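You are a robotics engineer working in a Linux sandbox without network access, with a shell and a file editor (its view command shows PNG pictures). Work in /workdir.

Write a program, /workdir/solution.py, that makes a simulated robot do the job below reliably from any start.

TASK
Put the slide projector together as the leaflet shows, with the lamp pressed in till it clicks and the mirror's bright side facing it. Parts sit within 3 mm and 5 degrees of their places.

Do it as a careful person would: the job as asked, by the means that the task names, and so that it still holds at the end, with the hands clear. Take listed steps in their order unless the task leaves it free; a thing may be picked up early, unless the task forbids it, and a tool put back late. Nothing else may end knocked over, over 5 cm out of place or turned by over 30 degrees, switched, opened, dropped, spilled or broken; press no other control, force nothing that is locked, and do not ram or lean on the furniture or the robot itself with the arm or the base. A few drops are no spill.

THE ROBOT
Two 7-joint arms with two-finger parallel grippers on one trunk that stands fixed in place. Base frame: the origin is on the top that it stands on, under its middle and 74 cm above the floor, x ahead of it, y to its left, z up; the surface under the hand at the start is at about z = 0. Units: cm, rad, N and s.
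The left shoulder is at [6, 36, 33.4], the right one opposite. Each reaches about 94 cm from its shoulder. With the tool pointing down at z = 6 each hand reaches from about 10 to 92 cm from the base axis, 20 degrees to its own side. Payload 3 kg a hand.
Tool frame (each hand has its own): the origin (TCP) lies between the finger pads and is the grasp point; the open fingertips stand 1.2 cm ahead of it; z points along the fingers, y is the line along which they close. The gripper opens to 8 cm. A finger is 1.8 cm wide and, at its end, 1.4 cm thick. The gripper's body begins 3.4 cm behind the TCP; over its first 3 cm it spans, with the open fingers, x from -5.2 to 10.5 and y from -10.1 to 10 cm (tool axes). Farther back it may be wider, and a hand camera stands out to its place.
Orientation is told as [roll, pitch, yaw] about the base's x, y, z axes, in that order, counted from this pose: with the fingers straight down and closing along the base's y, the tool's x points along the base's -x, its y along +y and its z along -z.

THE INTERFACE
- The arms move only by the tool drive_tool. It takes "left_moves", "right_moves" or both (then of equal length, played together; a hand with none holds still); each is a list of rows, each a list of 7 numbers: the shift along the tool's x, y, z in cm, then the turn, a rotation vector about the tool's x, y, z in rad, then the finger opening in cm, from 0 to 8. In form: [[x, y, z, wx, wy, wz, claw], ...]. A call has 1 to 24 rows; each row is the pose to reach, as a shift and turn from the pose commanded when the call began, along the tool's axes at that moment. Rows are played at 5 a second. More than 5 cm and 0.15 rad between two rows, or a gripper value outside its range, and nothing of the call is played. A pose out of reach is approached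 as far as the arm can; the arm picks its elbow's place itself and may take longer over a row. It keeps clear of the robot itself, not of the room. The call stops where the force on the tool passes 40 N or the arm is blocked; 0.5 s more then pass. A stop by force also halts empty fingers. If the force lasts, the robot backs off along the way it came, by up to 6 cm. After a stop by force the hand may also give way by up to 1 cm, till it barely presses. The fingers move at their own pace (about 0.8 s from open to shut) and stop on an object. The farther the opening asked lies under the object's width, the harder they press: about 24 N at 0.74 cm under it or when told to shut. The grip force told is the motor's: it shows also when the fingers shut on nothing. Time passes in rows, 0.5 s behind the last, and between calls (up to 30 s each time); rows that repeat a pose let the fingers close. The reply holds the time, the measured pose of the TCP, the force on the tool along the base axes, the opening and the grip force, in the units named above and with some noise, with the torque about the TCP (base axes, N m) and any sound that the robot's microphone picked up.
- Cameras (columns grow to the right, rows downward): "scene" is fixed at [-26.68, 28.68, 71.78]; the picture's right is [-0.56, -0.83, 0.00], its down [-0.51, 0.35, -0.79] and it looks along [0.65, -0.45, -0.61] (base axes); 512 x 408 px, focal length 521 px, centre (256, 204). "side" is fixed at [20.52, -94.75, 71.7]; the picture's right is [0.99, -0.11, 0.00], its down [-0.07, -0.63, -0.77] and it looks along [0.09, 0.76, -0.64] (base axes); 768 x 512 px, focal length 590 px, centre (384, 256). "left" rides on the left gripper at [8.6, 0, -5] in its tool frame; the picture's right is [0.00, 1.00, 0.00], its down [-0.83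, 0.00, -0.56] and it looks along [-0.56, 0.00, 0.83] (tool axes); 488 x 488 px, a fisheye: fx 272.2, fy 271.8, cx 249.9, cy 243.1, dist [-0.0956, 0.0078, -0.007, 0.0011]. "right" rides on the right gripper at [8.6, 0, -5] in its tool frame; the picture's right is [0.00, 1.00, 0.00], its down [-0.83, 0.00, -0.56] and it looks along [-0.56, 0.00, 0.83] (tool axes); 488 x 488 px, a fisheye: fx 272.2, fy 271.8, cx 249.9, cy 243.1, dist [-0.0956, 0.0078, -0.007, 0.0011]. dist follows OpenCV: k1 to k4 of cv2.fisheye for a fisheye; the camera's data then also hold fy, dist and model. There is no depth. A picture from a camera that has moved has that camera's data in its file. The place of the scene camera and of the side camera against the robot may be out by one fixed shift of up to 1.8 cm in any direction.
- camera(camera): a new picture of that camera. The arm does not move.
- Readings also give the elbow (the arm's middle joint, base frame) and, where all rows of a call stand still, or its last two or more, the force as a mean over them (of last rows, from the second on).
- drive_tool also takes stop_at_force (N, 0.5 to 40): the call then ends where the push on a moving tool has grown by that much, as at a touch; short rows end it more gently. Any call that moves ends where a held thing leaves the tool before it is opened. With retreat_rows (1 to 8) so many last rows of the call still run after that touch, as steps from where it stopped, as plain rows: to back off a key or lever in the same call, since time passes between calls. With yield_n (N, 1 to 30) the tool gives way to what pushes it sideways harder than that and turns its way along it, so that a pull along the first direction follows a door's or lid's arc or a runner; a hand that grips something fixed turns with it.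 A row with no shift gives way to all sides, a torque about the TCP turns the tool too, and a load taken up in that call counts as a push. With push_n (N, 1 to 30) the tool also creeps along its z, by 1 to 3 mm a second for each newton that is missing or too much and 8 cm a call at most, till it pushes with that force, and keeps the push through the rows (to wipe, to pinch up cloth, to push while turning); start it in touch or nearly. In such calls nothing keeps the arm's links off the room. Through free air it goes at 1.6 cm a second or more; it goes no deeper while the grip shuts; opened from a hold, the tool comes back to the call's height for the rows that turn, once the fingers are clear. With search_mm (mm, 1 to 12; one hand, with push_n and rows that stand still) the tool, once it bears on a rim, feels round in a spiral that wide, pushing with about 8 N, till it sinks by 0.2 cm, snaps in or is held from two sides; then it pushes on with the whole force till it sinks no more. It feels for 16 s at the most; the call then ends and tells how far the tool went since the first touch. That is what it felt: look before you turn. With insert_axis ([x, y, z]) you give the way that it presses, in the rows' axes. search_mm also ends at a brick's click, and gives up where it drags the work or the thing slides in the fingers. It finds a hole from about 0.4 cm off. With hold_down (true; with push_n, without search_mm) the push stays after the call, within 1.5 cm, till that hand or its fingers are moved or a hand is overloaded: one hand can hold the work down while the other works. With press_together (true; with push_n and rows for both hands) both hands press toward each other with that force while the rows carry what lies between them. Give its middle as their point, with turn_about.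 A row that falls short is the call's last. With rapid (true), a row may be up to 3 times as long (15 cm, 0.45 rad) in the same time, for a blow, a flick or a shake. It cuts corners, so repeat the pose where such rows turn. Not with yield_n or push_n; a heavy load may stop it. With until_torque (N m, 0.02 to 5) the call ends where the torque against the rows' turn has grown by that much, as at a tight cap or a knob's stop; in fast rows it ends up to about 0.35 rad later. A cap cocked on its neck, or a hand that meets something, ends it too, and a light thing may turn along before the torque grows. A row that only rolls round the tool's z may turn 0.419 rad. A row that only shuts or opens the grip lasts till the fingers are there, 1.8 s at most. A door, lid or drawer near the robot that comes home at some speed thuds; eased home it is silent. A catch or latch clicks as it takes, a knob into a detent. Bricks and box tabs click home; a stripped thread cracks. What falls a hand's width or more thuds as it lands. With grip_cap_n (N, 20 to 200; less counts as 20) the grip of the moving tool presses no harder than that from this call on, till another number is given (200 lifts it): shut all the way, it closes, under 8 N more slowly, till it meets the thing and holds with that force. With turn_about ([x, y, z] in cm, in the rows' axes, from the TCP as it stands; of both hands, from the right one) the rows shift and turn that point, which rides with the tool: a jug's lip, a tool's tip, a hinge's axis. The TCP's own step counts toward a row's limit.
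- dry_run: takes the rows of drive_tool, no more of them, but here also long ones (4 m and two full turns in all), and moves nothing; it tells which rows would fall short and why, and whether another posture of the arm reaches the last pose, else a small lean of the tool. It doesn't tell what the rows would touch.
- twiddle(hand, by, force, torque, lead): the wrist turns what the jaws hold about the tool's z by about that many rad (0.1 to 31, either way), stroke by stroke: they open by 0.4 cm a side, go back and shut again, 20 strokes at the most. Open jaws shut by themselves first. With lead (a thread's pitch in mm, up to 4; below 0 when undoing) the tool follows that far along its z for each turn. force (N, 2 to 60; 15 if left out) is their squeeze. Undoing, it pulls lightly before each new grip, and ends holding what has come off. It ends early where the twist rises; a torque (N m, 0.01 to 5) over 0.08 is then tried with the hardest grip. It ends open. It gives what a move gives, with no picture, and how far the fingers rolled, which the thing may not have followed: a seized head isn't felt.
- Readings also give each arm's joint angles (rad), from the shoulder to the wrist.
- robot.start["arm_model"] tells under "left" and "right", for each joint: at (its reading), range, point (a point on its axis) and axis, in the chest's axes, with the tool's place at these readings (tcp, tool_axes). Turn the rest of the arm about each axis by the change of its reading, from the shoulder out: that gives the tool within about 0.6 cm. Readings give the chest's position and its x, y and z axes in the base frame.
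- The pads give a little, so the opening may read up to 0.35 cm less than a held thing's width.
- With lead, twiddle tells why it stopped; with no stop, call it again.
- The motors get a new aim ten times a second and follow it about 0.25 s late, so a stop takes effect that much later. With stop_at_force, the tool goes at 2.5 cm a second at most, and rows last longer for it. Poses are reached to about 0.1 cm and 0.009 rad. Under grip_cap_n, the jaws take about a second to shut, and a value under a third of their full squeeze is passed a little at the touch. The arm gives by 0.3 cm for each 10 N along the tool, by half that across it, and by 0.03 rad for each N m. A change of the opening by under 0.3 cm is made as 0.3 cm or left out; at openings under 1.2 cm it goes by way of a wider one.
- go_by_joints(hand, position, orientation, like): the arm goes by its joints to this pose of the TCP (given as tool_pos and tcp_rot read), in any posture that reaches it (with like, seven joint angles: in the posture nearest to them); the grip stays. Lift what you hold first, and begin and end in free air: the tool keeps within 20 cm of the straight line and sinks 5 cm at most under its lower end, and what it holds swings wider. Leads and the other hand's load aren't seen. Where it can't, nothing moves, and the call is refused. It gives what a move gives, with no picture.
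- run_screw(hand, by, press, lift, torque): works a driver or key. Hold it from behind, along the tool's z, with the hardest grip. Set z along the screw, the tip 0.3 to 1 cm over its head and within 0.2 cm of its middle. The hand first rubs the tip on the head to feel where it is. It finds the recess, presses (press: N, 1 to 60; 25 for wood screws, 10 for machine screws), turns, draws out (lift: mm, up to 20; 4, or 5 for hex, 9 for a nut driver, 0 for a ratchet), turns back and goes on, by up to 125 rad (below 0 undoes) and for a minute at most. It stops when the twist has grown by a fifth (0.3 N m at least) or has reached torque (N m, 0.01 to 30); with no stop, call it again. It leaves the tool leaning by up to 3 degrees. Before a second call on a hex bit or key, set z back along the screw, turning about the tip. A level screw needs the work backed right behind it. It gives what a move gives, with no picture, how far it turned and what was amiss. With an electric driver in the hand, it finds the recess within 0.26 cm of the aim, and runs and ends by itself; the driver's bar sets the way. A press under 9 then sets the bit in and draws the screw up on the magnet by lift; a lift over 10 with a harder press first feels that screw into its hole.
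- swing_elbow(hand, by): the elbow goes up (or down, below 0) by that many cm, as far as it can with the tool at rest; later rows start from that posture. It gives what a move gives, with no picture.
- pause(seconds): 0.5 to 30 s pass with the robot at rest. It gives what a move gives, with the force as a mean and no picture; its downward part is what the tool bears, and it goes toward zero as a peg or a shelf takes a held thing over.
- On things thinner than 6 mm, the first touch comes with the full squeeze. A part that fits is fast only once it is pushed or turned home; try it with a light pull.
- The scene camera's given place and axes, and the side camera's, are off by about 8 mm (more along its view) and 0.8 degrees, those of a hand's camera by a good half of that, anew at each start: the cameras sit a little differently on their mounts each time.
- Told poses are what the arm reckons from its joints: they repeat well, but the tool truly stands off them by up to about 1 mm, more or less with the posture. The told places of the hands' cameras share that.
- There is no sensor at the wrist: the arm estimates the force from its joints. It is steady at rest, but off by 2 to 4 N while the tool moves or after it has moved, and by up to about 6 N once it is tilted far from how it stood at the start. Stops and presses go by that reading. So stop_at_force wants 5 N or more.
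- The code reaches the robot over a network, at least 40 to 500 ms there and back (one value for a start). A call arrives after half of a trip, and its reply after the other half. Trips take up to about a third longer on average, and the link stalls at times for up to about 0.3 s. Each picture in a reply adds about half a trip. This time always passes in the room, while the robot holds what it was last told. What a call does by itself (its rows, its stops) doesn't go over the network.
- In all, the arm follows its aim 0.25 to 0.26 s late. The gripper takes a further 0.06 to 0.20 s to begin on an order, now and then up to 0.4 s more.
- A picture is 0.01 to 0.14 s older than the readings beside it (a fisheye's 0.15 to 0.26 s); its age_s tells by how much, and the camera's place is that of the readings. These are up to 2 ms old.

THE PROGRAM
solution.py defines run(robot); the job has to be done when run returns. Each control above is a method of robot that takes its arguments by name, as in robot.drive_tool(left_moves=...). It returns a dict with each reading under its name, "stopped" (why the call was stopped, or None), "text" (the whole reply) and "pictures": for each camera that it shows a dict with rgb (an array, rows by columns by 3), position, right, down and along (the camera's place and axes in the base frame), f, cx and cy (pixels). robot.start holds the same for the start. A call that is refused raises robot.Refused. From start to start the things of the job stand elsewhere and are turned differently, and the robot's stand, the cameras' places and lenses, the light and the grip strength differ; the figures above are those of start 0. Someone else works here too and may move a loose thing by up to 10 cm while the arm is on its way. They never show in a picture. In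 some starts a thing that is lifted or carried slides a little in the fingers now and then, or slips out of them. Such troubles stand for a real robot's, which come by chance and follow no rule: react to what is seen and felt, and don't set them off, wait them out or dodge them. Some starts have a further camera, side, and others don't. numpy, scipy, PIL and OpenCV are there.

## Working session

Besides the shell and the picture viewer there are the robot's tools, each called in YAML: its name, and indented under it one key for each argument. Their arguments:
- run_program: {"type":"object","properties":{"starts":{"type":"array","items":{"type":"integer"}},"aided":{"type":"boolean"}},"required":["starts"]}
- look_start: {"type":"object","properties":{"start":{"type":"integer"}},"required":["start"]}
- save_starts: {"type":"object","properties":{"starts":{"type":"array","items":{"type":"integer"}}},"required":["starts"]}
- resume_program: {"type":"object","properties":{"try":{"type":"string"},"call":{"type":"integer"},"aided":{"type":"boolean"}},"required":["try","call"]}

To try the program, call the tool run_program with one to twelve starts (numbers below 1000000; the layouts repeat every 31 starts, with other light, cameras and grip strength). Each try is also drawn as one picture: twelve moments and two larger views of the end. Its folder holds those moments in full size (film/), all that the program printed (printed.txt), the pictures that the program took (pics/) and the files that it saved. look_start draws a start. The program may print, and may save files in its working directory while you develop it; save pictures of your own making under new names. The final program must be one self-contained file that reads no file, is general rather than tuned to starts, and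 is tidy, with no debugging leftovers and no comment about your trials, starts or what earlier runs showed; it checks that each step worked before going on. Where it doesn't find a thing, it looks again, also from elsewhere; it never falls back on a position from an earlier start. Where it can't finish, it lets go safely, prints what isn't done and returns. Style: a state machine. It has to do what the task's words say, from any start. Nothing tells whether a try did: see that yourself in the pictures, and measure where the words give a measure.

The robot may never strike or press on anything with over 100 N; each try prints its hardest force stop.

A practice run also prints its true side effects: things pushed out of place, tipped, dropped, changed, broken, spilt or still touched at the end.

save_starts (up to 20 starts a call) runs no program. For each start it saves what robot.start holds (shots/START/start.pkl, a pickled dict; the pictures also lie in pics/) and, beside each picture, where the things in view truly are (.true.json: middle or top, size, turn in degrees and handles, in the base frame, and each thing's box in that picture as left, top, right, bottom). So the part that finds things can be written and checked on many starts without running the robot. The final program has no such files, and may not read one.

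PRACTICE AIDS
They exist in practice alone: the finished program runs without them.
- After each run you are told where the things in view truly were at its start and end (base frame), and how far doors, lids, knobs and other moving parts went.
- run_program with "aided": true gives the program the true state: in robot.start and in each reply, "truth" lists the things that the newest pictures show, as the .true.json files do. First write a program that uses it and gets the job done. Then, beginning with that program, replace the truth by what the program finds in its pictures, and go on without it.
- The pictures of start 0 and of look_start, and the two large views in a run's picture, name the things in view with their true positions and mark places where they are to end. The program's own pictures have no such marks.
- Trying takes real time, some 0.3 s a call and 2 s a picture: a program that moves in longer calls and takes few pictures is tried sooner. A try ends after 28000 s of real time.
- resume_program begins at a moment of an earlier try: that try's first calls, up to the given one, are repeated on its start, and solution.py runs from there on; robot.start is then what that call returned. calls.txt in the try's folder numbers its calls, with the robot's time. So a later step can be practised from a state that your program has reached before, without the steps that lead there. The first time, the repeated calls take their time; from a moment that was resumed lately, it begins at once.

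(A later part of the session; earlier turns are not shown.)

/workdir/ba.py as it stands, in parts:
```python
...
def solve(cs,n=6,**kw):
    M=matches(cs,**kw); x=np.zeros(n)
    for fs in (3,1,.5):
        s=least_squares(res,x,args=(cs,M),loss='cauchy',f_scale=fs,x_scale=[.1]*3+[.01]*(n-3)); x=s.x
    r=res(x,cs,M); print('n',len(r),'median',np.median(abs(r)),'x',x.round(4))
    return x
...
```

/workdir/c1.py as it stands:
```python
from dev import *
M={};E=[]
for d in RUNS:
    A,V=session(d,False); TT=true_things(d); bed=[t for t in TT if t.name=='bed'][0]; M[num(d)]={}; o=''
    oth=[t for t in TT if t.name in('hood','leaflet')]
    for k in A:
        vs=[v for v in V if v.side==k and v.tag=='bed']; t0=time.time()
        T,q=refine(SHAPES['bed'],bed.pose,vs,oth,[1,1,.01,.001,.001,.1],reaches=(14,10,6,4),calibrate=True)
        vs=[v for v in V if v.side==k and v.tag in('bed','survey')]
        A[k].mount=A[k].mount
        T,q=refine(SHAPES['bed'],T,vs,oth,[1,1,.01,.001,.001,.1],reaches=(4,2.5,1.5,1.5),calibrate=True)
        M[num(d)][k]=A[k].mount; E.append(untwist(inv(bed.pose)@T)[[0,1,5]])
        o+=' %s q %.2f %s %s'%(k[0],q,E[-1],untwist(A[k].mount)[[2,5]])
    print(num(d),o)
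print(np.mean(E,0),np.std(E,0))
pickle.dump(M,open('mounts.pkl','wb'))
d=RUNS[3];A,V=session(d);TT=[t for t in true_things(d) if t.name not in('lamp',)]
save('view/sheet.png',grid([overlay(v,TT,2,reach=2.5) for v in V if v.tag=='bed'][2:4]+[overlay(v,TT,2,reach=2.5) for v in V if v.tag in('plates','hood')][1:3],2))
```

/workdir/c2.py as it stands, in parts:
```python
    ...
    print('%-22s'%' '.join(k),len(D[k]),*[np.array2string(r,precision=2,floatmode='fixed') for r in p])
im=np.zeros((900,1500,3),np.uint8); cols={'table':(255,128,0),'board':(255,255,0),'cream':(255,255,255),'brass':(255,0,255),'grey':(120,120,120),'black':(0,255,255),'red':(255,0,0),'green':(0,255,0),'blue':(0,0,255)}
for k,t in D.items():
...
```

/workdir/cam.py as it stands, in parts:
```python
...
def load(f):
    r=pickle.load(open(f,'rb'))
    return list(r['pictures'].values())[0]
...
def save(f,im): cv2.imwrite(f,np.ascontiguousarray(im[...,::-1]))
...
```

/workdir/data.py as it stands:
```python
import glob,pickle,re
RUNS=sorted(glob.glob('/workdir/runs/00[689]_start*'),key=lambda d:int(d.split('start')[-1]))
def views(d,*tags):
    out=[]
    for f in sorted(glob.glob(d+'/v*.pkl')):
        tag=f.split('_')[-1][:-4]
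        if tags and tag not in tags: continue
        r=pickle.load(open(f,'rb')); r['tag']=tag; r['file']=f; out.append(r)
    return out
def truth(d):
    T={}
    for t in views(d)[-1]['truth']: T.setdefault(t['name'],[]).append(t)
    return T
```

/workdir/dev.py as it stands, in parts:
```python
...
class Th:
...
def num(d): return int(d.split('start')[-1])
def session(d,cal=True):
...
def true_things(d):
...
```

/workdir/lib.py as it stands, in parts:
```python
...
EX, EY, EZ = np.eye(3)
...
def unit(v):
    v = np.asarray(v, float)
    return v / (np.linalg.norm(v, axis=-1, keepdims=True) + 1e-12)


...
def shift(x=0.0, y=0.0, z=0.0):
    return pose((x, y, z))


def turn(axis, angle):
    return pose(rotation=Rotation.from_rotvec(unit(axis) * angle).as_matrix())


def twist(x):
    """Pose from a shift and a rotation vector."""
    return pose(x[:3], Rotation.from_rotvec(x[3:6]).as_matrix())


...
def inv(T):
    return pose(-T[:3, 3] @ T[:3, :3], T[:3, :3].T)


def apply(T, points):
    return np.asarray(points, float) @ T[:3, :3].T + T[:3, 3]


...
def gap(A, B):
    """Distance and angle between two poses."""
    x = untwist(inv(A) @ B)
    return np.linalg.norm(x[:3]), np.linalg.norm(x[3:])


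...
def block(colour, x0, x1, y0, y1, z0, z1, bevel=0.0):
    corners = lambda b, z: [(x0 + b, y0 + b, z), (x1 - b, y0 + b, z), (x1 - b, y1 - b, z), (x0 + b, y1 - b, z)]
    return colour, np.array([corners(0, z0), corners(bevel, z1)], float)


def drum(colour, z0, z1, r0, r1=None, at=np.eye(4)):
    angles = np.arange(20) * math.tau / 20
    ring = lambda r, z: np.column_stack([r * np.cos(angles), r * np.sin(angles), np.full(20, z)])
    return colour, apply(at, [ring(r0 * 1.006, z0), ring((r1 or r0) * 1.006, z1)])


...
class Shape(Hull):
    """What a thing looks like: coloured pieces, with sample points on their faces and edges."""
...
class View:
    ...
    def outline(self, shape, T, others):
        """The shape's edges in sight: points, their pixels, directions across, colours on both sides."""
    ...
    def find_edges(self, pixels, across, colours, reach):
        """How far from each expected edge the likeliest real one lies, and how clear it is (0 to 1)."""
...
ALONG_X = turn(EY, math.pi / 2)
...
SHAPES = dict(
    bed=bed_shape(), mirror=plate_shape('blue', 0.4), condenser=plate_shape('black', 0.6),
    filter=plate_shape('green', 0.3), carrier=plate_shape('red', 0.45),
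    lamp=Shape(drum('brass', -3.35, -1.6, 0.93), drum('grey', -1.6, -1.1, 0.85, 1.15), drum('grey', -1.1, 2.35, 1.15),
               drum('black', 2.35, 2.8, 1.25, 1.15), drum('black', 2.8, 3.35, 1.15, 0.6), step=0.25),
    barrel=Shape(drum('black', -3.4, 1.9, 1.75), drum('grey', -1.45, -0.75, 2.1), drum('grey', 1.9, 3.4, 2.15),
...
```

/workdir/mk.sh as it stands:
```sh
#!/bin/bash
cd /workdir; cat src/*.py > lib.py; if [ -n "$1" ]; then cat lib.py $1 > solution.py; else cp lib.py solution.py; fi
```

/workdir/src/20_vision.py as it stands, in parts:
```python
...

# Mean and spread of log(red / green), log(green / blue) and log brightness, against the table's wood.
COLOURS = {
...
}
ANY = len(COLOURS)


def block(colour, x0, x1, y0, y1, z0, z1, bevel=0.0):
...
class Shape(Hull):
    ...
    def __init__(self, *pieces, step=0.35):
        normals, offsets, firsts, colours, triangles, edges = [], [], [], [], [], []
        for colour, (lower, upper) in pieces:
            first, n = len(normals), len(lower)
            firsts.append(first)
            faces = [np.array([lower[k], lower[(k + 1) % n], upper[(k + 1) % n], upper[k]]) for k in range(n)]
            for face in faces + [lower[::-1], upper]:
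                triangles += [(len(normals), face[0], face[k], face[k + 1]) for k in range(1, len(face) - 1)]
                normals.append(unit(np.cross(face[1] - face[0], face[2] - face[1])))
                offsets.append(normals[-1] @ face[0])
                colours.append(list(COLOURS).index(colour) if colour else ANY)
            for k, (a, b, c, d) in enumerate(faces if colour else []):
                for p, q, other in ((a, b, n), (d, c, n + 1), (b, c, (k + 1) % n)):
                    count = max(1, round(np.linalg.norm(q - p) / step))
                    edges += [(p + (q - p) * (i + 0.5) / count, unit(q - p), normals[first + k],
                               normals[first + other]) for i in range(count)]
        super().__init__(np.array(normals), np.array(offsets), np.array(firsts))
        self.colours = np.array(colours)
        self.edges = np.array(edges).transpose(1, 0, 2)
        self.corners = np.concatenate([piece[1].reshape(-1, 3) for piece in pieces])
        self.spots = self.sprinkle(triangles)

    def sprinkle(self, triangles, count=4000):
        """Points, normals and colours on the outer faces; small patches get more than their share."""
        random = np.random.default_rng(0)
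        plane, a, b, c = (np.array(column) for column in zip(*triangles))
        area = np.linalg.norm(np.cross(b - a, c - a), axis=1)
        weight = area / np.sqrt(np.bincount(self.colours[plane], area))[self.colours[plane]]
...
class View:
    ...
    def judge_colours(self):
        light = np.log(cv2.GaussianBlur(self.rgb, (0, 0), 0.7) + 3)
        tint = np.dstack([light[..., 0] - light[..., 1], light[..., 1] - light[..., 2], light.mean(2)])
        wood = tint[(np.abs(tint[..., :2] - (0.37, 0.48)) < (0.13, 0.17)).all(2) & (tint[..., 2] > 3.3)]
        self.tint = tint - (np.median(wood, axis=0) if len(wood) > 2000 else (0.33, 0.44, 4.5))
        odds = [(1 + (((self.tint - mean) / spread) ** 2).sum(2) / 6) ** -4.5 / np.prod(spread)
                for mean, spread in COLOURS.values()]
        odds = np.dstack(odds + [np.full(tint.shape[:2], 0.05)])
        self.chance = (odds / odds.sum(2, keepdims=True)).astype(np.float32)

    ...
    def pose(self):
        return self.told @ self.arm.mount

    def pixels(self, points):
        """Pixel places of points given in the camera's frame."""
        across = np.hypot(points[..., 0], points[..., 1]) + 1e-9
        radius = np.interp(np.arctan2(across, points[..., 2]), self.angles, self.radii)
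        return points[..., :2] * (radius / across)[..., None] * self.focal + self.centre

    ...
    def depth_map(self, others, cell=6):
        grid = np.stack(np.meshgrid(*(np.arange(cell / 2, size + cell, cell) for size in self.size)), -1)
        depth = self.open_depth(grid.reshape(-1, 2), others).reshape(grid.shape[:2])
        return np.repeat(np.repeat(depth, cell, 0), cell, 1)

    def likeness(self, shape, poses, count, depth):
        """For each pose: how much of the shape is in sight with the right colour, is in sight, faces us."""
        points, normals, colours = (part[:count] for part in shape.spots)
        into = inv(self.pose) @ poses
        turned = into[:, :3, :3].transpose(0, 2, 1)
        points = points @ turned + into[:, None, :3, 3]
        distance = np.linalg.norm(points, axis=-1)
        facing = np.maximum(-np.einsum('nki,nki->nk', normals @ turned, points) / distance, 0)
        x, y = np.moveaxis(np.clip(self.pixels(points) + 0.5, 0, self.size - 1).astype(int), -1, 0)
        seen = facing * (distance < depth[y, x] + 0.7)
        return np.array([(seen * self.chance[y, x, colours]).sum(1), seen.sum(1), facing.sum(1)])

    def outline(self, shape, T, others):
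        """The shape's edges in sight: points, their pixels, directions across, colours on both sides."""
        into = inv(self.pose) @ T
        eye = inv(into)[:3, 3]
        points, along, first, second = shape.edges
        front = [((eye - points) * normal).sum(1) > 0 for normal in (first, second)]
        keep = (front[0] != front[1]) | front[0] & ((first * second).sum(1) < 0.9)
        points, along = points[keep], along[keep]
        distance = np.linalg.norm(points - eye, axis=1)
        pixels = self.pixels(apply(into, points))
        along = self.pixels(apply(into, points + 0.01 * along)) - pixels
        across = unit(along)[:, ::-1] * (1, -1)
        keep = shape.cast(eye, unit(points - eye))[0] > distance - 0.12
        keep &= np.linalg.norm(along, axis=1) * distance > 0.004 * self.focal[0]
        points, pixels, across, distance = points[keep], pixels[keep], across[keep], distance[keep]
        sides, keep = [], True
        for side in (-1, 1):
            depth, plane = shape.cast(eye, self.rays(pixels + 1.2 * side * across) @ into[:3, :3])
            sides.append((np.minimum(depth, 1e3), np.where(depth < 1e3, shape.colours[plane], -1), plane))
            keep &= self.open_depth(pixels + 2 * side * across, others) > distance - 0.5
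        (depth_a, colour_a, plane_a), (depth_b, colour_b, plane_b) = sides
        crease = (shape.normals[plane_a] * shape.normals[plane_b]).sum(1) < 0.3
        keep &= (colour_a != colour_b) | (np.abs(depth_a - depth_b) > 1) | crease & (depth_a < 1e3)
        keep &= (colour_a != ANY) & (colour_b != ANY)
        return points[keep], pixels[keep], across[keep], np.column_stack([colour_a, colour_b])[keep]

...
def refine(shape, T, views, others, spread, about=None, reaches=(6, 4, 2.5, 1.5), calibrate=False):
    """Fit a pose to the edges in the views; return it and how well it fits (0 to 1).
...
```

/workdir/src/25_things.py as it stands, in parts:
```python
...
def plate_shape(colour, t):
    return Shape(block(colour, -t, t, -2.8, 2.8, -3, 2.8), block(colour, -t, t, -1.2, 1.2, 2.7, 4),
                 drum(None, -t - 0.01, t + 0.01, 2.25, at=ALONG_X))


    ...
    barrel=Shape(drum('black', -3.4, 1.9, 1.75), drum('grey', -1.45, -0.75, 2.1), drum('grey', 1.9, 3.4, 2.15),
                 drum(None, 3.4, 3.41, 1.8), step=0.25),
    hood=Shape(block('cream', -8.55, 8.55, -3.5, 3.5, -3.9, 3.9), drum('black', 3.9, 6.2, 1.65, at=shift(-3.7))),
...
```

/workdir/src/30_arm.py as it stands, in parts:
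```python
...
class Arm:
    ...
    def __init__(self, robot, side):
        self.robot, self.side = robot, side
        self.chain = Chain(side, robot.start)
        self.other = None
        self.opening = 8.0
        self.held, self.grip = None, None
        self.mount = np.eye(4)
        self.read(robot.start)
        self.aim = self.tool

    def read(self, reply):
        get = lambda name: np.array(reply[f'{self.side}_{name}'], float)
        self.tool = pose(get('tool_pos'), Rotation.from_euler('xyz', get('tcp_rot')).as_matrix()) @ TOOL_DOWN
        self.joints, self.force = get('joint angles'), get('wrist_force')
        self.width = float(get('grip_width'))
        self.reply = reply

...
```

View /workdir/view/sheet.png

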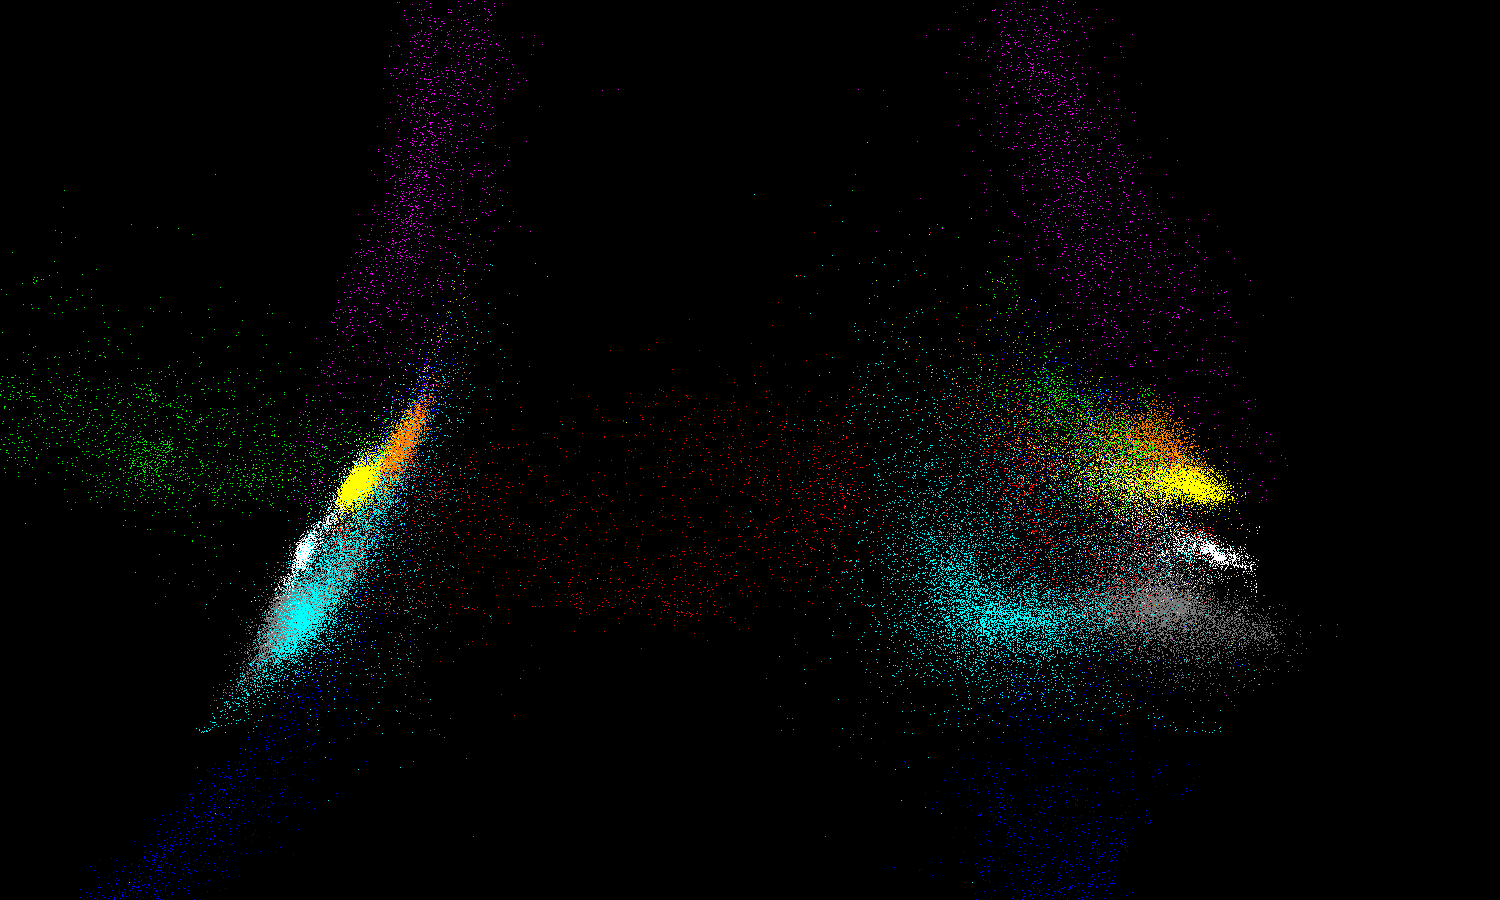

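```bash
cd /workdir && python3 - <<'E'
s=open('src/20_vision.py').read()
a=s.index("# Mean and spread"); b=s.index("ANY = ")
s=s[:a]+'''# Mean and spread of redness, yellowness and brightness (all logarithmic), against the table's wood.
COLOURS = {
    'table': ((0.005, 0.02, -0.15), (0.022, 0.05, 0.4)),
    'board': ((-0.05, -0.055, 0.05), (0.016, 0.04, 0.4)),
    'cream': ((-0.075, -0.19, 0.2), (0.02, 0.05, 0.35)),
    'brass': ((-0.25, 0.6, -0.45), (0.1, 0.28, 0.45)),
    'grey': ((-0.05, -0.32, 0.05), (0.035, 0.055, 0.4)),
    'black': ((-0.015, -0.29, -1.05), (0.04, 0.1, 0.4)),
    'red': ((0.7, -0.2, -0.5), (0.22, 0.12, 0.45)),
    'green': ((-0.55, 0.0, -0.35), (0.2, 0.1, 0.4)),
    'blue': ((-0.03, -0.78, -0.6), (0.06, 0.15, 0.4)),
}
'''+s[b:]
a=s.index("        light = np.log"); b=s.index("        odds = [(")
s=s[:a]+'''        light = np.log(cv2.GaussianBlur(self.rgb, (0, 0), 0.7) + 3)
        tint = light @ np.array([[1, 0, 1 / 3], [-1.5, 1, 1 / 3], [0.5, -1, 1 / 3]], np.float32)
        wood = tint[(np.abs(tint - WOOD) < (0.06, 0.15, 1.1)).all(2)]
        if len(wood) > 5000:
            self.arm.woods.append(np.median(wood, axis=0))
        typical = np.median(self.arm.woods or [WOOD], axis=0)
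        self.tint = tint - (*typical[:2], np.median(wood[:, 2]) if len(wood) > 5000 else typical[2])
'''+s[b:]
s=s.replace("ANY = len(COLOURS)\n","ANY = len(COLOURS)\nWOOD = (0.11, 0.45, 4.5)\n")
open('src/20_vision.py','w').write(s)
s=open('src/25_things.py').read()
s=s.replace("-t - 0.01, t + 0.01","-t - 0.03, t + 0.03").replace("3.4, 3.41","3.4, 3.43")
open('src/25_things.py','w').write(s)
s=open('src/30_arm.py').read()
s=s.replace("self.mount = np.eye(4)\n","self.mount, self.woods = np.eye(4), []\n")
open('src/30_arm.py','w').write(s)
s=open('c2.py').read()
s=s[:s.index("im=np.zeros")]+"print(np.array(A['left'].woods),np.array(A['right'].woods))\n"
open('c2.py','w').write(s)
E
./mk.sh exp4.py; python3 c1.py | tail -1; python3 c2.py
```

```text
[ 0.016 -0.024 -0.   ] [0.074 0.085 0.002]
condenser black        26164 [-0.06 -0.03 -0.01  0.01  0.05] [-0.38 -0.33 -0.23 -0.08  0.07] [-1.52 -1.19 -0.88 -0.43 -0.01]
lamp black             3650 [-0.05 -0.01  0.01  0.03  0.09] [-0.43 -0.33 -0.26 -0.10  0.08] [-1.76 -1.34 -1.06 -0.76 -0.34]
barrel black           10512 [-0.08 -0.04 -0.02  0.01  0.10] [-0.45 -0.36 -0.32 -0.24 -0.02] [-1.60 -1.23 -1.02 -0.74 -0.26]
hood black             2799 [-0.09 -0.06 -0.03 -0.02  0.02] [-0.44 -0.37 -0.33 -0.28 -0.15] [-1.51 -1.18 -0.93 -0.68 -0.31]
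mirror blue            7157 [-0.17 -0.08 -0.01  0.04  0.11] [-0.96 -0.87 -0.75 -0.48  0.03] [-1.04 -0.78 -0.59 -0.38 -0.11]
glass_board board      21536 [-0.06 -0.05 -0.04 -0.02 -0.00] [-0.10 -0.08 -0.06 -0.04  0.04] [-0.70 -0.19  0.11  0.28  0.39]
hood_board board       20284 [-0.07 -0.06 -0.05 -0.04 -0.01] [-0.10 -0.08 -0.07 -0.05  0.01] [-0.31  0.05  0.19  0.28  0.42]
lamp brass             4744 [-0.43 -0.30 -0.24 -0.17 -0.05] [0.09 0.37 0.58 0.79 1.09] [-1.12 -0.77 -0.53 -0.23  0.36]
hood cream             7851 [-0.10 -0.09 -0.08 -0.07 -0.04] [-0.26 -0.22 -0.20 -0.14 -0.04] [-0.39 -0.05  0.23  0.40  0.56]
filter green           7425 [-1.02 -0.83 -0.62 -0.40 -0.02] [-0.06  0.01  0.07  0.12  0.25] [-0.99 -0.71 -0.51 -0.24  0.03]
lamp grey              7384 [-0.05 -0.03 -0.01  0.00  0.03] [-0.38 -0.34 -0.30 -0.26 -0.17] [-0.28 -0.05  0.06  0.15  0.30]
leaflet grey           12623 [-0.10 -0.07 -0.05 -0.04 -0.01] [-0.42 -0.37 -0.34 -0.30 -0.19] [-0.64 -0.08  0.22  0.42  0.66]
bed grey               29837 [-0.09 -0.08 -0.07 -0.06 -0.03] [-0.37 -0.32 -0.31 -0.29 -0.26] [-0.73 -0.27 -0.02  0.12  0.29]
barrel grey            6678 [-0.09 -0.06 -0.05 -0.02  0.02] [-0.43 -0.35 -0.30 -0.24  0.01] [-0.90 -0.27 -0.03  0.23  0.63]
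carrier red            10837 [0.00 0.35 0.67 0.85 0.98] [-0.30 -0.19 -0.07  0.00  0.11] [-1.12 -0.82 -0.59 -0.15  0.08]
table table            17960 [-0.02 -0.01  0.00  0.01  0.03] [-0.07 -0.01  0.01  0.04  0.09] [-0.51 -0.15  0.00  0.12  0.27]
[[0.099 0.46  4.705]
 [0.098 0.459 4.781]
 [0.105 0.453 4.711]
 [0.104 0.451 4.664]
 [0.109 0.444 4.713]
 [0.096 0.441 4.619]
 [0.099 0.446 4.588]
 [0.095 0.465 4.718]
 [0.096 0.454 4.8  ]] [[0.079 0.406 4.893]
 [0.077 0.431 4.848]
 [0.088 0.443 4.691]
 [0.087 0.442 4.725]
 [0.089 0.439 4.761]
 [0.078 0.401 4.796]
 [0.076 0.389 4.699]
 [0.08  0.414 4.767]
 [0.083 0.434 4.74 ]]
```

```bash
cd /workdir && python3 - <<'E'
s=open('src/20_vision.py').read()
s=s.replace('''            self.arm.woods.append(np.median(wood, axis=0))
        typical = np.median(self.arm.woods or [WOOD], axis=0)
        self.tint = tint - (*typical[:2], np.median(wood[:, 2]) if len(wood) > 5000 else typical[2])
''','''            self.arm.wood = np.median(wood, axis=0)
        self.tint = tint - self.arm.wood
''').replace("(0.11, 0.45, 4.5)","(0.1, 0.44, 4.65)")
s=s.replace("'red': ((0.7, -0.2, -0.5), (0.22, 0.12, 0.45))","'red': ((0.75, -0.08, -0.55), (0.2, 0.12, 0.45))").replace("'green': ((-0.55, 0.0, -0.35), (0.2, 0.1, 0.4))","'green': ((-0.65, 0.06, -0.5), (0.22, 0.09, 0.4))").replace("'blue': ((-0.03, -0.78, -0.6), (0.06, 0.15, 0.4))","'blue': ((-0.03, -0.8, -0.6), (0.08, 0.13, 0.4))")
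s+='''

class Matcher:
    """Rates poses of a shape by the colours that the views show there."""

    def __init__(self, shape, views, others):
        self.shape, self.views, self.others = shape, views, others
        self.depths = [view.depth_map(others) for view in views]
        self.random = np.random.default_rng(0)

    def rate(self, poses, count=120):
        rates = []
        for part in np.array_split(poses, 1 + len(poses) * count // 200000):
            right, seen, _ = sum(view.likeness(self.shape, part, count, depth)
                                 for view, depth in zip(self.views, self.depths))
            rates.append(right / (seen + 0.03 * count))
        return np.concatenate(rates)

    def near_colour(self, points, colour, radius):
        """Which points have that colour near them in each view that shows them."""
        shown, near = 0, 0
        for view, depth in zip(self.views, self.depths):
            away = ndimage.distance_transform_edt(view.chance[..., list(COLOURS).index(colour)] < 0.6)
            local = apply(inv(view.pose), points)
            distance = np.linalg.norm(local, axis=1)
            x, y = np.clip(view.pixels(local), 0, view.size - 1).astype(int).T
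            seen = distance < depth[y, x]
            shown, near = shown + seen, near + seen * (away[y, x] * distance < radius * view.focal[0])
        return near > 0.5 * shown

    def polish(self, T, spread, about=None, rounds=7):
        """Climb from a pose to a better one by ever smaller random steps; nothing sinks into the table."""
        about = pose(T[:3, 3]) if about is None else about
        x = np.zeros(6)
        for k in range(rounds):
            tries = x + self.random.normal(size=(90, 6)) * spread * 0.75 ** k
            poses = np.tile(np.eye(4), (len(tries), 1, 1))
            poses[:, :3, 3], poses[:, :3, :3] = tries[:, :3], Rotation.from_rotvec(tries[:, 3:]).as_matrix()
            poses = about @ poses @ inv(about) @ T
            sunk = -(poses[:, 2, :3] @ self.shape.corners.T).min(1) - poses[:, 2, 3]
            rates = self.rate(poses) - 0.003 * ((tries / spread) ** 2).sum(1) - 0.3 * np.maximum(sunk - 0.1, 0)
            x = tries[np.argsort(-rates)[:9]].mean(0)
        return about @ twist(x) @ inv(about) @ T

    def settle(self, T, spread, about=None, reaches=(5, 3, 2, 1.5)):
        """Fit to the edges; return the pose and its merit from colours and edges together."""
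        T, quality = refine(self.shape, T, self.views, self.others, spread, about, reaches)
        return T, math.sqrt(quality * self.rate(T[None], 400)[0])

    def search(self, kind, rests, area):
        """The best pose, and its merit, of a kind that rests somewhere in the area (x0, x1, y0, y1)."""
        step = 0.25 * kind.girth
        grid = np.stack(np.meshgrid(np.arange(*area[:2], step), np.arange(*area[2:], step), [0.0]), -1).reshape(-1, 3)
        poses = [np.zeros((0, 4, 4))]
        for rest in rests:
            places = grid[self.near_colour(grid + rest[:3, 3], kind.colour, kind.length / 2)]
            turned = np.array([turn(EZ, yaw) @ rest for yaw in np.arange(24) * math.tau / 24])
            poses.append(np.tile(turned, (len(places), 1, 1)))
            poses[-1][:, :3, 3] += np.repeat(places, 24, axis=0)
        poses = np.concatenate(poses)
        if not len(poses):
            return None, 0.0
        poses = poses[np.argsort(-self.rate(poses, 30))[:1500]]
        poses = poses[np.argsort(-self.rate(poses))]
        found = []
        while len(poses) and len(found) < 6:
            T = self.polish(poses[0], np.array([step, step, *kind.play[:3], 0.2]))
            found.append((self.rate(T[None], 400)[0], T))
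            alike = np.linalg.norm(poses[:, :3, 3] - poses[0, :3, 3], axis=1) < 2.5 * step
            poses = poses[~(alike & (poses[:, :3, kind.axis] @ poses[0, :3, kind.axis] > 0.8))]
        best = max(rate for rate, _ in found)
        return max((self.settle(T, [step, step, *kind.play, 0.2]) for rate, T in found if rate >= 0.8 * best),
                   key=lambda result: result[1])
'''
open('src/20_vision.py','w').write(s)
s=open('src/30_arm.py').read()
s=s.replace("self.mount, self.woods = np.eye(4), []\n","self.mount, self.wood = np.eye(4), WOOD\n")
open('src/30_arm.py','w').write(s)
E
./mk.sh exp4.py; cat > c3.py <<'E'
from dev import *
import sys
class KK:
    def __init__(s,name,colour,girth,length,axis,play,rests): s.name=name;s.shape=SHAPES[name];s.colour=colour;s.girth=girth;s.length=length;s.axis=axis;s.play=play;s.rests=rests
FL=(.05,.003,.003); LO=(.4,.12,.12)
KS=[KK('bed','grey',9,4,0,FL,[np.eye(4)]),KK('leaflet','grey',14,4,0,FL,[np.eye(4)]),KK('hood','black',5,10,0,LO,[shift(z=4.5)]),
KK('glass_board','board',10,8,1,FL,[np.eye(4)]),KK('hood_board','board',10,12,1,FL,[np.eye(4)])]+[KK(n,c,3.2,7,0,(.2,.04,.04),[shift(z=3.8)]) for n,c in(('mirror','blue'),('filter','green'),('carrier','red'),('condenser','black'),('condenser','black'))]+[KK('barrel','black',3.6,4,2,LO,[shift(z=2.5)@ALONG_X]),KK('lamp','brass',2.6,7,2,LO,[shift(z=1.6)@ALONG_X])]
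FIT=pickle.load(open('fit.pkl','rb'))
for d in RUNS[int(sys.argv[1])::2]:
    A,V=session(d); vs=[v for v in V if v.tag=='survey']; found=[]; o=''; t0=time.time()
    for k in KS:
        m=Matcher(k.shape,vs,found); T,merit=m.search(k,k.rests,(4,72,-76,36))
        if T is None: o+=f' {k.name}:NONE'; continue
        F=[P for n,P in FIT[num(d)] if n==k.name]
        if F:
            P=min(F,key=lambda P:gap(P,T)[0]); c=T[:3,k.axis]@P[:3,k.axis]; 
            if k.name not in('bed','leaflet','hood','lamp','barrel'): c=abs(c)
            e,a=gap(P,T)[0],math.degrees(math.acos(min(1,c))); o+=' %s %.2f'%(k.name[:2]+k.name[-1],merit)+('(%.1f %.0f)'%(e,a) if e>.3 or a>4 else '')
        found.append(Th(k.name,T))
    print(num(d),o,'%.0fs'%(time.time()-t0),flush=True)
E
export OMP_NUM_THREADS=1; python3 c3.py 0 > o0.txt & python3 c3.py 1 > o1.txt; wait; cat o0.txt o1.txt
```

```text
0  bed 0.30(44.9 113) let 0.32(6.3 2) hod 0.61 gld 0.45(57.1 6) hod 0.25(6.4 20) mir 0.51 fir 0.62(0.3 5) car 0.39(67.5 86) cor 0.43 cor 0.44 bal 0.45 lap 0.61 15s
2  bed 0.29(33.8 41) let 0.29(9.7 20) hod 0.47(0.7 1) gld 0.31(60.0 11) hod 0.66 mir 0.45 fir 0.59 car 0.65 cor 0.38 cor 0.40 bal 0.49 lap 0.59(0.3 5) 14s
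4  bed 0.34(40.8 177) let 0.43(6.5 3) hod 0.52 gld 0.55(59.2 4) hod 0.28(55.1 4) mir 0.57 fir 0.67 car 0.41(65.9 90) cor 0.48 cor 0.49 bal 0.56 lap 0.57 14s
6  bed 0.29(40.9 125) let 0.31(17.0 44) hod 0.54 gld 0.52(58.0 10) hod 0.61 mir 0.52 fir 0.64(0.3 5) car 0.47(69.0 88) cor 0.47 cor 0.53 bal 0.57 lap 0.56 13s
8  bed 0.31(41.0 22) let 0.28(11.5 16) hod 0.59 gld 0.41(58.0 2) hod 0.58(1.5 1) mir 0.56 fir 0.64(0.3 5) car 0.67 cor 0.46 cor 0.49 bal 0.52 lap 0.61 12s
10  bed 0.36(39.5 103) let 0.29(14.4 48) hod 0.63 gld 0.40(58.0 9) hod 0.30(6.8 78) mir 0.53 fir 0.63 car 0.68 cor 0.43 cor 0.25(80.6 89) bal 0.34(10.3 107) lap 0.60 15s
14  bed 0.29(39.2 37) let 0.28(12.7 29) hod 0.56 gld 0.47(56.2 4) hod 0.48(7.1 90) mir 0.47 fir 0.59 car 0.61 cor 0.42 cor 0.44 bal 0.52 lap 0.63 14s
17  bed 0.31(39.5 33) let 0.32(20.4 26) hod 0.40(0.6 1) gld 0.33(60.7 18) hod 0.66 mir 0.56 fir 0.66(0.4 5) car 0.69 cor 0.50 cor 0.54 bal 0.56 lap 0.65 16s
20  bed 0.32(39.6 48) let 0.38(21.4 119) hod 0.39(1.4 0) gld 0.45(57.3 9) hod 0.30(1.7 18) mir 0.52 fir 0.62 car 0.66 cor 0.43 cor 0.44 bal 0.54 lap 0.59 16s
1  bed 0.28(37.6 40) let 0.29(14.2 25) hod 0.40(0.2 5) gld 0.34(58.1 9) hod 0.57 mir 0.53 fir 0.61(0.3 5) car 0.41(71.7 89) cor 0.43 cor 0.48 bal 0.48 lap 0.39(0.9 17) 15s
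3  bed 0.32(38.7 55) let 0.33(7.5 6) hod 0.51 gld 0.50(58.5 3) hod 0.57(1.5 0) mir 0.56 fir 0.65 car 0.70 cor 0.42 cor 0.40 bal 0.53 lap 0.62 15s
5  bed 0.31(38.6 59) let 0.30(17.9 46) hod 0.53 gld 0.35(57.2 14) hod 0.64 mir 0.53(0.3 1) fir 0.61 car 0.67(0.4 2) cor 0.44 cor 0.44 bal 0.56(0.1 4) lap 0.59 14s
7  bed 0.32(38.2 120) let 0.40(6.5 4) hod 0.56 gld 0.55(57.8 8) hod 0.69 mir 0.56 fir 0.66(0.2 4) car 0.41(69.1 90) cor 0.50 cor 0.52 bal 0.51 lap 0.60 13s
9  bed 0.30(43.2 113) let 0.39(21.0 122) hod 0.62 gld 0.48(55.0 6) hod 0.66 mir 0.52 fir 0.63 car 0.68 cor 0.42 cor 0.45 bal 0.54 lap 0.61 14s
12  bed 0.27(39.5 56) let 0.31(16.0 33) hod 0.49 gld 0.34(58.7 19) hod 0.51(1.5 1) mir 0.57 fir 0.65(0.4 5) car 0.42(71.2 90) cor 0.49(0.3 3) cor 0.51 bal 0.52 lap 0.57(0.1 4) 14s
15  bed 0.30(36.6 19) let 0.38(20.8 123) hod 0.59 gld 0.46(55.4 2) hod 0.52(1.7 0) mir 0.51 fir 0.61 car 0.66 cor 0.25(80.5 88) cor 0.20(81.4 67) bal 0.30(31.5 105) lap 0.60 17s
18  bed 0.29(40.0 168) let 0.36(7.9 1) hod 0.59 gld 0.49(55.8 3) hod 0.33(2.2 9) mir 0.56 fir 0.66(0.4 5) car 0.66 cor 0.49 cor 0.50 bal 0.51 lap 0.61 16s
```

```bash
cd /workdir && python3 - <<'E'
s=open('src/20_vision.py').read()
s=s.replace('''                               normals[first + other]) for i in range(count)]
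''','''                               normals[first + other], [colours[-1]] * 3) for i in range(count)]
''').replace('''        self.edges = np.array(edges).transpose(1, 0, 2)
''','''        *self.edges, hues = np.array(edges).transpose(1, 0, 2)
''').replace('''        self.spots = self.sprinkle(triangles)
''','''        self.spots = self.sprinkle(triangles)
        points, _, first, second = self.edges
        outward = unit(first + second)
        outermost = (outward @ self.corners.T).max(1) < (points * outward).sum(1) + 0.3
        pick = np.random.default_rng(0).permutation(np.flatnonzero(outermost))
        self.halo = (points + 1.8 * step * outward)[pick], first[pick], second[pick], hues[pick, 0].astype(int)
''')
a=s.index("    def likeness"); b=s.index("    def outline")
s=s[:a]+'''    def likeness(self, shape, poses, count, depth):
        """For each pose: the shape's colour and all that is in sight, on its faces and just around it."""
        into = inv(self.pose) @ poses
        turned = into[:, :3, :3].transpose(0, 2, 1)
        sums = []
        for points, *normals, colours in ([part[:count] for part in group] for group in (shape.spots, shape.halo)):
            points = points @ turned + into[:, None, :3, 3]
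            distance = np.linalg.norm(points, axis=-1)
            facing = [-np.einsum('nki,nki->nk', normal @ turned, points) / distance for normal in normals]
            weight = np.maximum(facing[0], 0) if len(facing) == 1 else facing[0] * facing[1] < 0.05
            x, y = np.moveaxis(np.clip(self.pixels(points) + 0.5, 0, self.size - 1).astype(int), -1, 0)
            weight = weight * (distance < depth[y, x] + 0.7)
            sums += [(weight * self.chance[y, x, colours]).sum(1), weight.sum(1)]
        return np.array(sums)

'''+s[b:]
s=s.replace('''            right, seen, _ = sum(view.likeness(self.shape, part, count, depth)
                                 for view, depth in zip(self.views, self.depths))
            rates.append(right / (seen + 0.03 * count))
''','''            right, faces, spilt, around = sum(view.likeness(self.shape, part, count, depth)
                                              for view, depth in zip(self.views, self.depths))
            rates.append(right / (faces + 0.03 * count) * (1 - 0.9 * (spilt + 0.01 * count) / (around + 0.02 * count)))
''')
open('src/20_vision.py','w').write(s)
s=open('c3.py').read()
s=s.replace("KK('bed','grey',9,4,0,FL,[np.eye(4)]),KK('leaflet','grey',14,4,0,FL,[np.eye(4)])","KK('leaflet','grey',12,8,0,FL,[np.eye(4)]),KK('bed','grey',8,4,0,FL,[np.eye(4)])").replace("KK('glass_board','board',10,8,1,FL,[np.eye(4)]),KK('hood_board','board',10,12,1,FL,[np.eye(4)])","KK('hood_board','board',8,12,1,FL,[np.eye(4)]),KK('glass_board','board',8,8,1,FL,[np.eye(4)])")
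open('c3.py','w').write(s)
E
./mk.sh exp4.py; export OMP_NUM_THREADS=1; python3 c3.py 0 > o0.txt & python3 c3.py 1 > o1.txt; wait; cat o0.txt o1.txt
```

```text
0  let 0.64 bed 0.54 hod 0.60 hod 0.58 gld 0.40(1.4 1) mir 0.52 fir 0.63(0.3 4) car 0.64 cor 0.44 cor 0.45 bal 0.45 lap 0.61 24s
2  let 0.66 bed 0.52 hod 0.54 hod 0.65 gld 0.51 mir 0.45 fir 0.58 car 0.65 cor 0.37 cor 0.40 bal 0.49 lap 0.59(0.3 5) 23s
4  let 0.65 bed 0.52 hod 0.50 hod 0.57 gld 0.46 mir 0.56 fir 0.65 car 0.65 cor 0.48 cor 0.48 bal 0.55 lap 0.56 23s
6  let 0.66 bed 0.54 hod 0.53 hod 0.60 gld 0.52(58.0 11) mir 0.51 fir 0.63(0.3 4) car 0.64 cor 0.47 cor 0.51 bal 0.57 lap 0.56 21s
8  let 0.66 bed 0.52 hod 0.58 hod 0.66 gld 0.47 mir 0.56 fir 0.63 car 0.65 cor 0.46 cor 0.49 bal 0.51 lap 0.60 22s
10  let 0.63(0.3 0) bed 0.53 hod 0.61 hod 0.64 gld 0.48 mir 0.52 fir 0.62 car 0.66 cor 0.44 cor 0.44 bal 0.48 lap 0.59 22s
14  let 0.62(0.3 0) bed 0.50 hod 0.53 hod 0.65 gld 0.53(56.0 4) mir 0.46 fir 0.57 car 0.60 cor 0.41 cor 0.43 bal 0.51 lap 0.63 23s
17  let 0.67 bed 0.50 hod 0.50 hod 0.65 gld 0.52(58.0 5) mir 0.55 fir 0.64(0.4 5) car 0.67 cor 0.49 cor 0.51 bal 0.55 lap 0.65 22s
20  let 0.67(0.3 0) bed 0.52 hod 0.52 hod 0.61 gld 0.49 mir 0.52 fir 0.61 car 0.64 cor 0.43 cor 0.45 bal 0.54 lap 0.59 22s
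1  let 0.63 bed 0.49 hod 0.49 hod 0.58 gld 0.32(57.2 5) mir 0.52 fir 0.61(0.3 4) car 0.62 cor 0.42 cor 0.46 bal 0.47 lap 0.52 24s
3  let 0.60(0.4 0) bed 0.54 hod 0.51 hod 0.64 gld 0.49 mir 0.56 fir 0.65 car 0.68 cor 0.42 cor 0.45 bal 0.53 lap 0.61 23s
5  let 0.64 bed 0.54 hod 0.53 hod 0.63 gld 0.47 mir 0.53(0.3 1) fir 0.59 car 0.65(0.4 3) cor 0.44 cor 0.43 bal 0.54 lap 0.58 23s
7  let 0.69(0.3 1) bed 0.51 hod 0.55 hod 0.68 gld 0.57(57.6 8) mir 0.55 fir 0.65 car 0.68 cor 0.49 cor 0.52 bal 0.51 lap 0.60 21s
9  let 0.67 bed 0.60 hod 0.60 hod 0.64 gld 0.51 mir 0.51 fir 0.61 car 0.65 cor 0.42 cor 0.45 bal 0.54 lap 0.61 24s
12  let 0.63(0.3 0) bed 0.54 hod 0.48 hod 0.58 gld 0.49(57.4 9) mir 0.56 fir 0.64(0.4 5) car 0.67 cor 0.48(0.4 3) cor 0.51 bal 0.52 lap 0.56 22s
15  let 0.57 bed 0.54 hod 0.57 hod 0.59 gld 0.47 mir 0.51 fir 0.60 car 0.65 cor 0.39 cor 0.41 bal 0.56(0.0 4) lap 0.59 26s
18  let 0.65 bed 0.50 hod 0.58 hod 0.65 gld 0.36(59.7 3) mir 0.55 fir 0.65(0.3 5) car 0.64 cor 0.48 cor 0.49 bal 0.51 lap 0.59 21s
```

```bash
cd /workdir && cat > c4.py <<'E'
from dev import *
import sys
FIT=pickle.load(open('fit.pkl','rb'))
MOD=dict(
hood=(dict(L=8.55,W=3.5,top=3.9,cx=-3.7,cr=1.65,cz=6.2),lambda p:Shape(block('cream',-p['L'],p['L'],-p['W'],p['W'],-3.9,p['top']),drum('black',p['top'],p['cz'],p['cr'],at=shift(p['cx']))),('hood','survey')),
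barrel=(dict(r=1.75,c0=-1.45,c1=-.75,cr=2.1,k0=1.9,kr=2.15,a=-3.4,b=3.4),lambda p:Shape(drum('black',p['a'],p['k0'],p['r']),drum('grey',p['c0'],p['c1'],p['cr']),drum('grey',p['k0'],p['b'],p['kr']),drum(None,p['b'],p['b']+.03,1.8),step=.25),('barrel',)),
lamp=(dict(br=.93,b1=-1.6,n1=-1.1,nr=.85,gr=1.15,c0=2.35,cr=1.25,c1=2.8,cr1=1.15,cr2=.6,a=-3.35,b=3.35),lambda p:Shape(drum('brass',p['a'],p['b1'],p['br']),drum('grey',p['b1'],p['n1'],p['nr'],p['gr']),drum('grey',p['n1'],p['c0'],p['gr']),drum('black',p['c0'],p['c1'],p['cr'],p['cr1']),drum('black',p['c1'],p['b'],p['cr1'],p['cr2']),step=.25),('lamp',)),
)
for name in sys.argv[1:]:
    p,make,tags=MOD[name]; cases=[]
    for d in RUNS:
        A,V=session(d); TT=[Th(n,P) for n,P in FIT[num(d)]]; th=[t for t in TT if t.name==name][0]
        c=[t for t in true_things(d) if t.name==name][0].pose[:3,3]
        vs=[v for v in V if v.tag in tags and (v.tag!='survey' or v.side=='right')]
        cases.append([th.pose,vs,[t for t in TT if t is not th and t.name not in('lamp','barrel')],c])
    for it in range(3):
        sh=make(p); keys=list(p); A_=[];b_=[];W_=[];off=[]
        alt={k:make({**p,k:p[k]+.01}) for k in keys}
        for c in cases:
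            c[0],q=refine(sh,c[0],c[1],c[2],[.3,.3,.3,.2,.2,.2],reaches=(5,3,2,1.5)); off.append((c[3]-c[0][:3,3])@c[0][:3,:3])
            Js=[];Jp=[];r=[];w=[]
            for v in c[1]:
                P,px,ac,col=v.outline(sh,c[0],c[2])
                if len(P)<5: continue
                o,cl=v.find_edges(px,ac,col,2.5); into=inv(v.pose)@c[0]
                idx=np.argmin(((P[:,None]-sh.edges[0][None])**2).sum(2),1)
                f=lambda Q,M=into:((v.pixels(apply(M,Q))-px)*ac).sum(1)
                Js.append(np.column_stack([f(alt[k].edges[0][idx])/.01 if len(alt[k].edges[0])==len(sh.edges[0]) else 0*o for k in keys])); Jp.append(np.column_stack([f(P,into@twist(e*1e-3))/1e-3 for e in np.eye(6)])); r.append(o); w.append(cl/(1+o**2))
            Js,Jp,r,w=map(np.concatenate,(Js,Jp,r,w)); H=np.linalg.inv((Jp.T*w)@Jp+np.eye(6)*3); pr=lambda X:X-Jp@(H@((Jp.T*w)@X))
            A_.append(pr(Js)); b_.append(pr(r)); W_.append(w)
        A_,b_,W_=map(np.concatenate,(A_,b_,W_)); dx=np.linalg.solve((A_.T*W_)@A_+np.eye(len(keys))*100,(A_.T*W_)@b_)
        p={k:round(float(p[k]+x),3) for k,x in zip(keys,dx)}
    print(name,p,'true centre in model',np.median(off,0),np.std(off,0))
E
export OMP_NUM_THREADS=1; python3 c4.py hood > o0.txt & python3 c4.py barrel lamp > o1.txt; wait; cat o0.txt o1.txt
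```

```text
hood {'L': 8.534, 'W': 3.473, 'top': 3.737, 'cx': -3.716, 'cr': 1.711, 'cz': 5.92} true centre in model [-0.007  0.003 -0.008] [0.102 0.124 0.056]
barrel {'r': 1.759, 'c0': -1.47, 'c1': -0.695, 'cr': 2.05, 'k0': 1.731, 'kr': 2.125, 'a': -3.283, 'b': 3.417} true centre in model [ 0.045 -0.015  0.039] [0.046 0.102 0.105]
lamp {'br': 0.957, 'b1': -1.581, 'n1': -1.059, 'nr': 0.943, 'gr': 1.125, 'c0': 2.245, 'cr': 1.211, 'c1': 2.898, 'cr1': 1.108, 'cr2': 0.413, 'a': -3.348, 'b': 3.273} true centre in model [ 0.054 -0.008 -0.058] [0.047 0.055 0.064]
```

```bash
cd /workdir && cat > c5.py <<'E'
from dev import *
FIT=pickle.load(open('fit.pkl','rb'))
def rect(v,T,z,w,h,res=25):
    a,b=np.meshgrid((np.arange(int(h*res))+.5)/res-h/2,(np.arange(int(w*res))+.5)/res-w/2)
    P=np.stack([b,a,0*a+z],-1); m=v.pixels(apply(inv(v.pose)@T,P)).astype(np.float32)
    im=cv2.remap(v.rgb,m,None,cv2.INTER_CUBIC).clip(0,255).astype(np.uint8)
    for k in range(-15,16,5): cv2.line(im,(int((k+h/2)*res),0),(int((k+h/2)*res),12),(0,255,255)); cv2.line(im,(0,int((k+w/2)*res)),(12,int((k+w/2)*res)),(0,255,255))
    return im
ims=[]
for n,name,tag,w in((5,'hood_board','barrel',22),(3,'glass_board','plates',22)):
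    d=[r for r in RUNS if num(r)==n][0]; A,V=session(d); T=[P for k,P in FIT[n] if k==name][0]
    ims+=[rect(v,T,.8,w,32) for v in V if v.tag==tag]
save('view/sheet.png',grid(ims,2))
E
python3 c5.py
```

```text
(no output)
```

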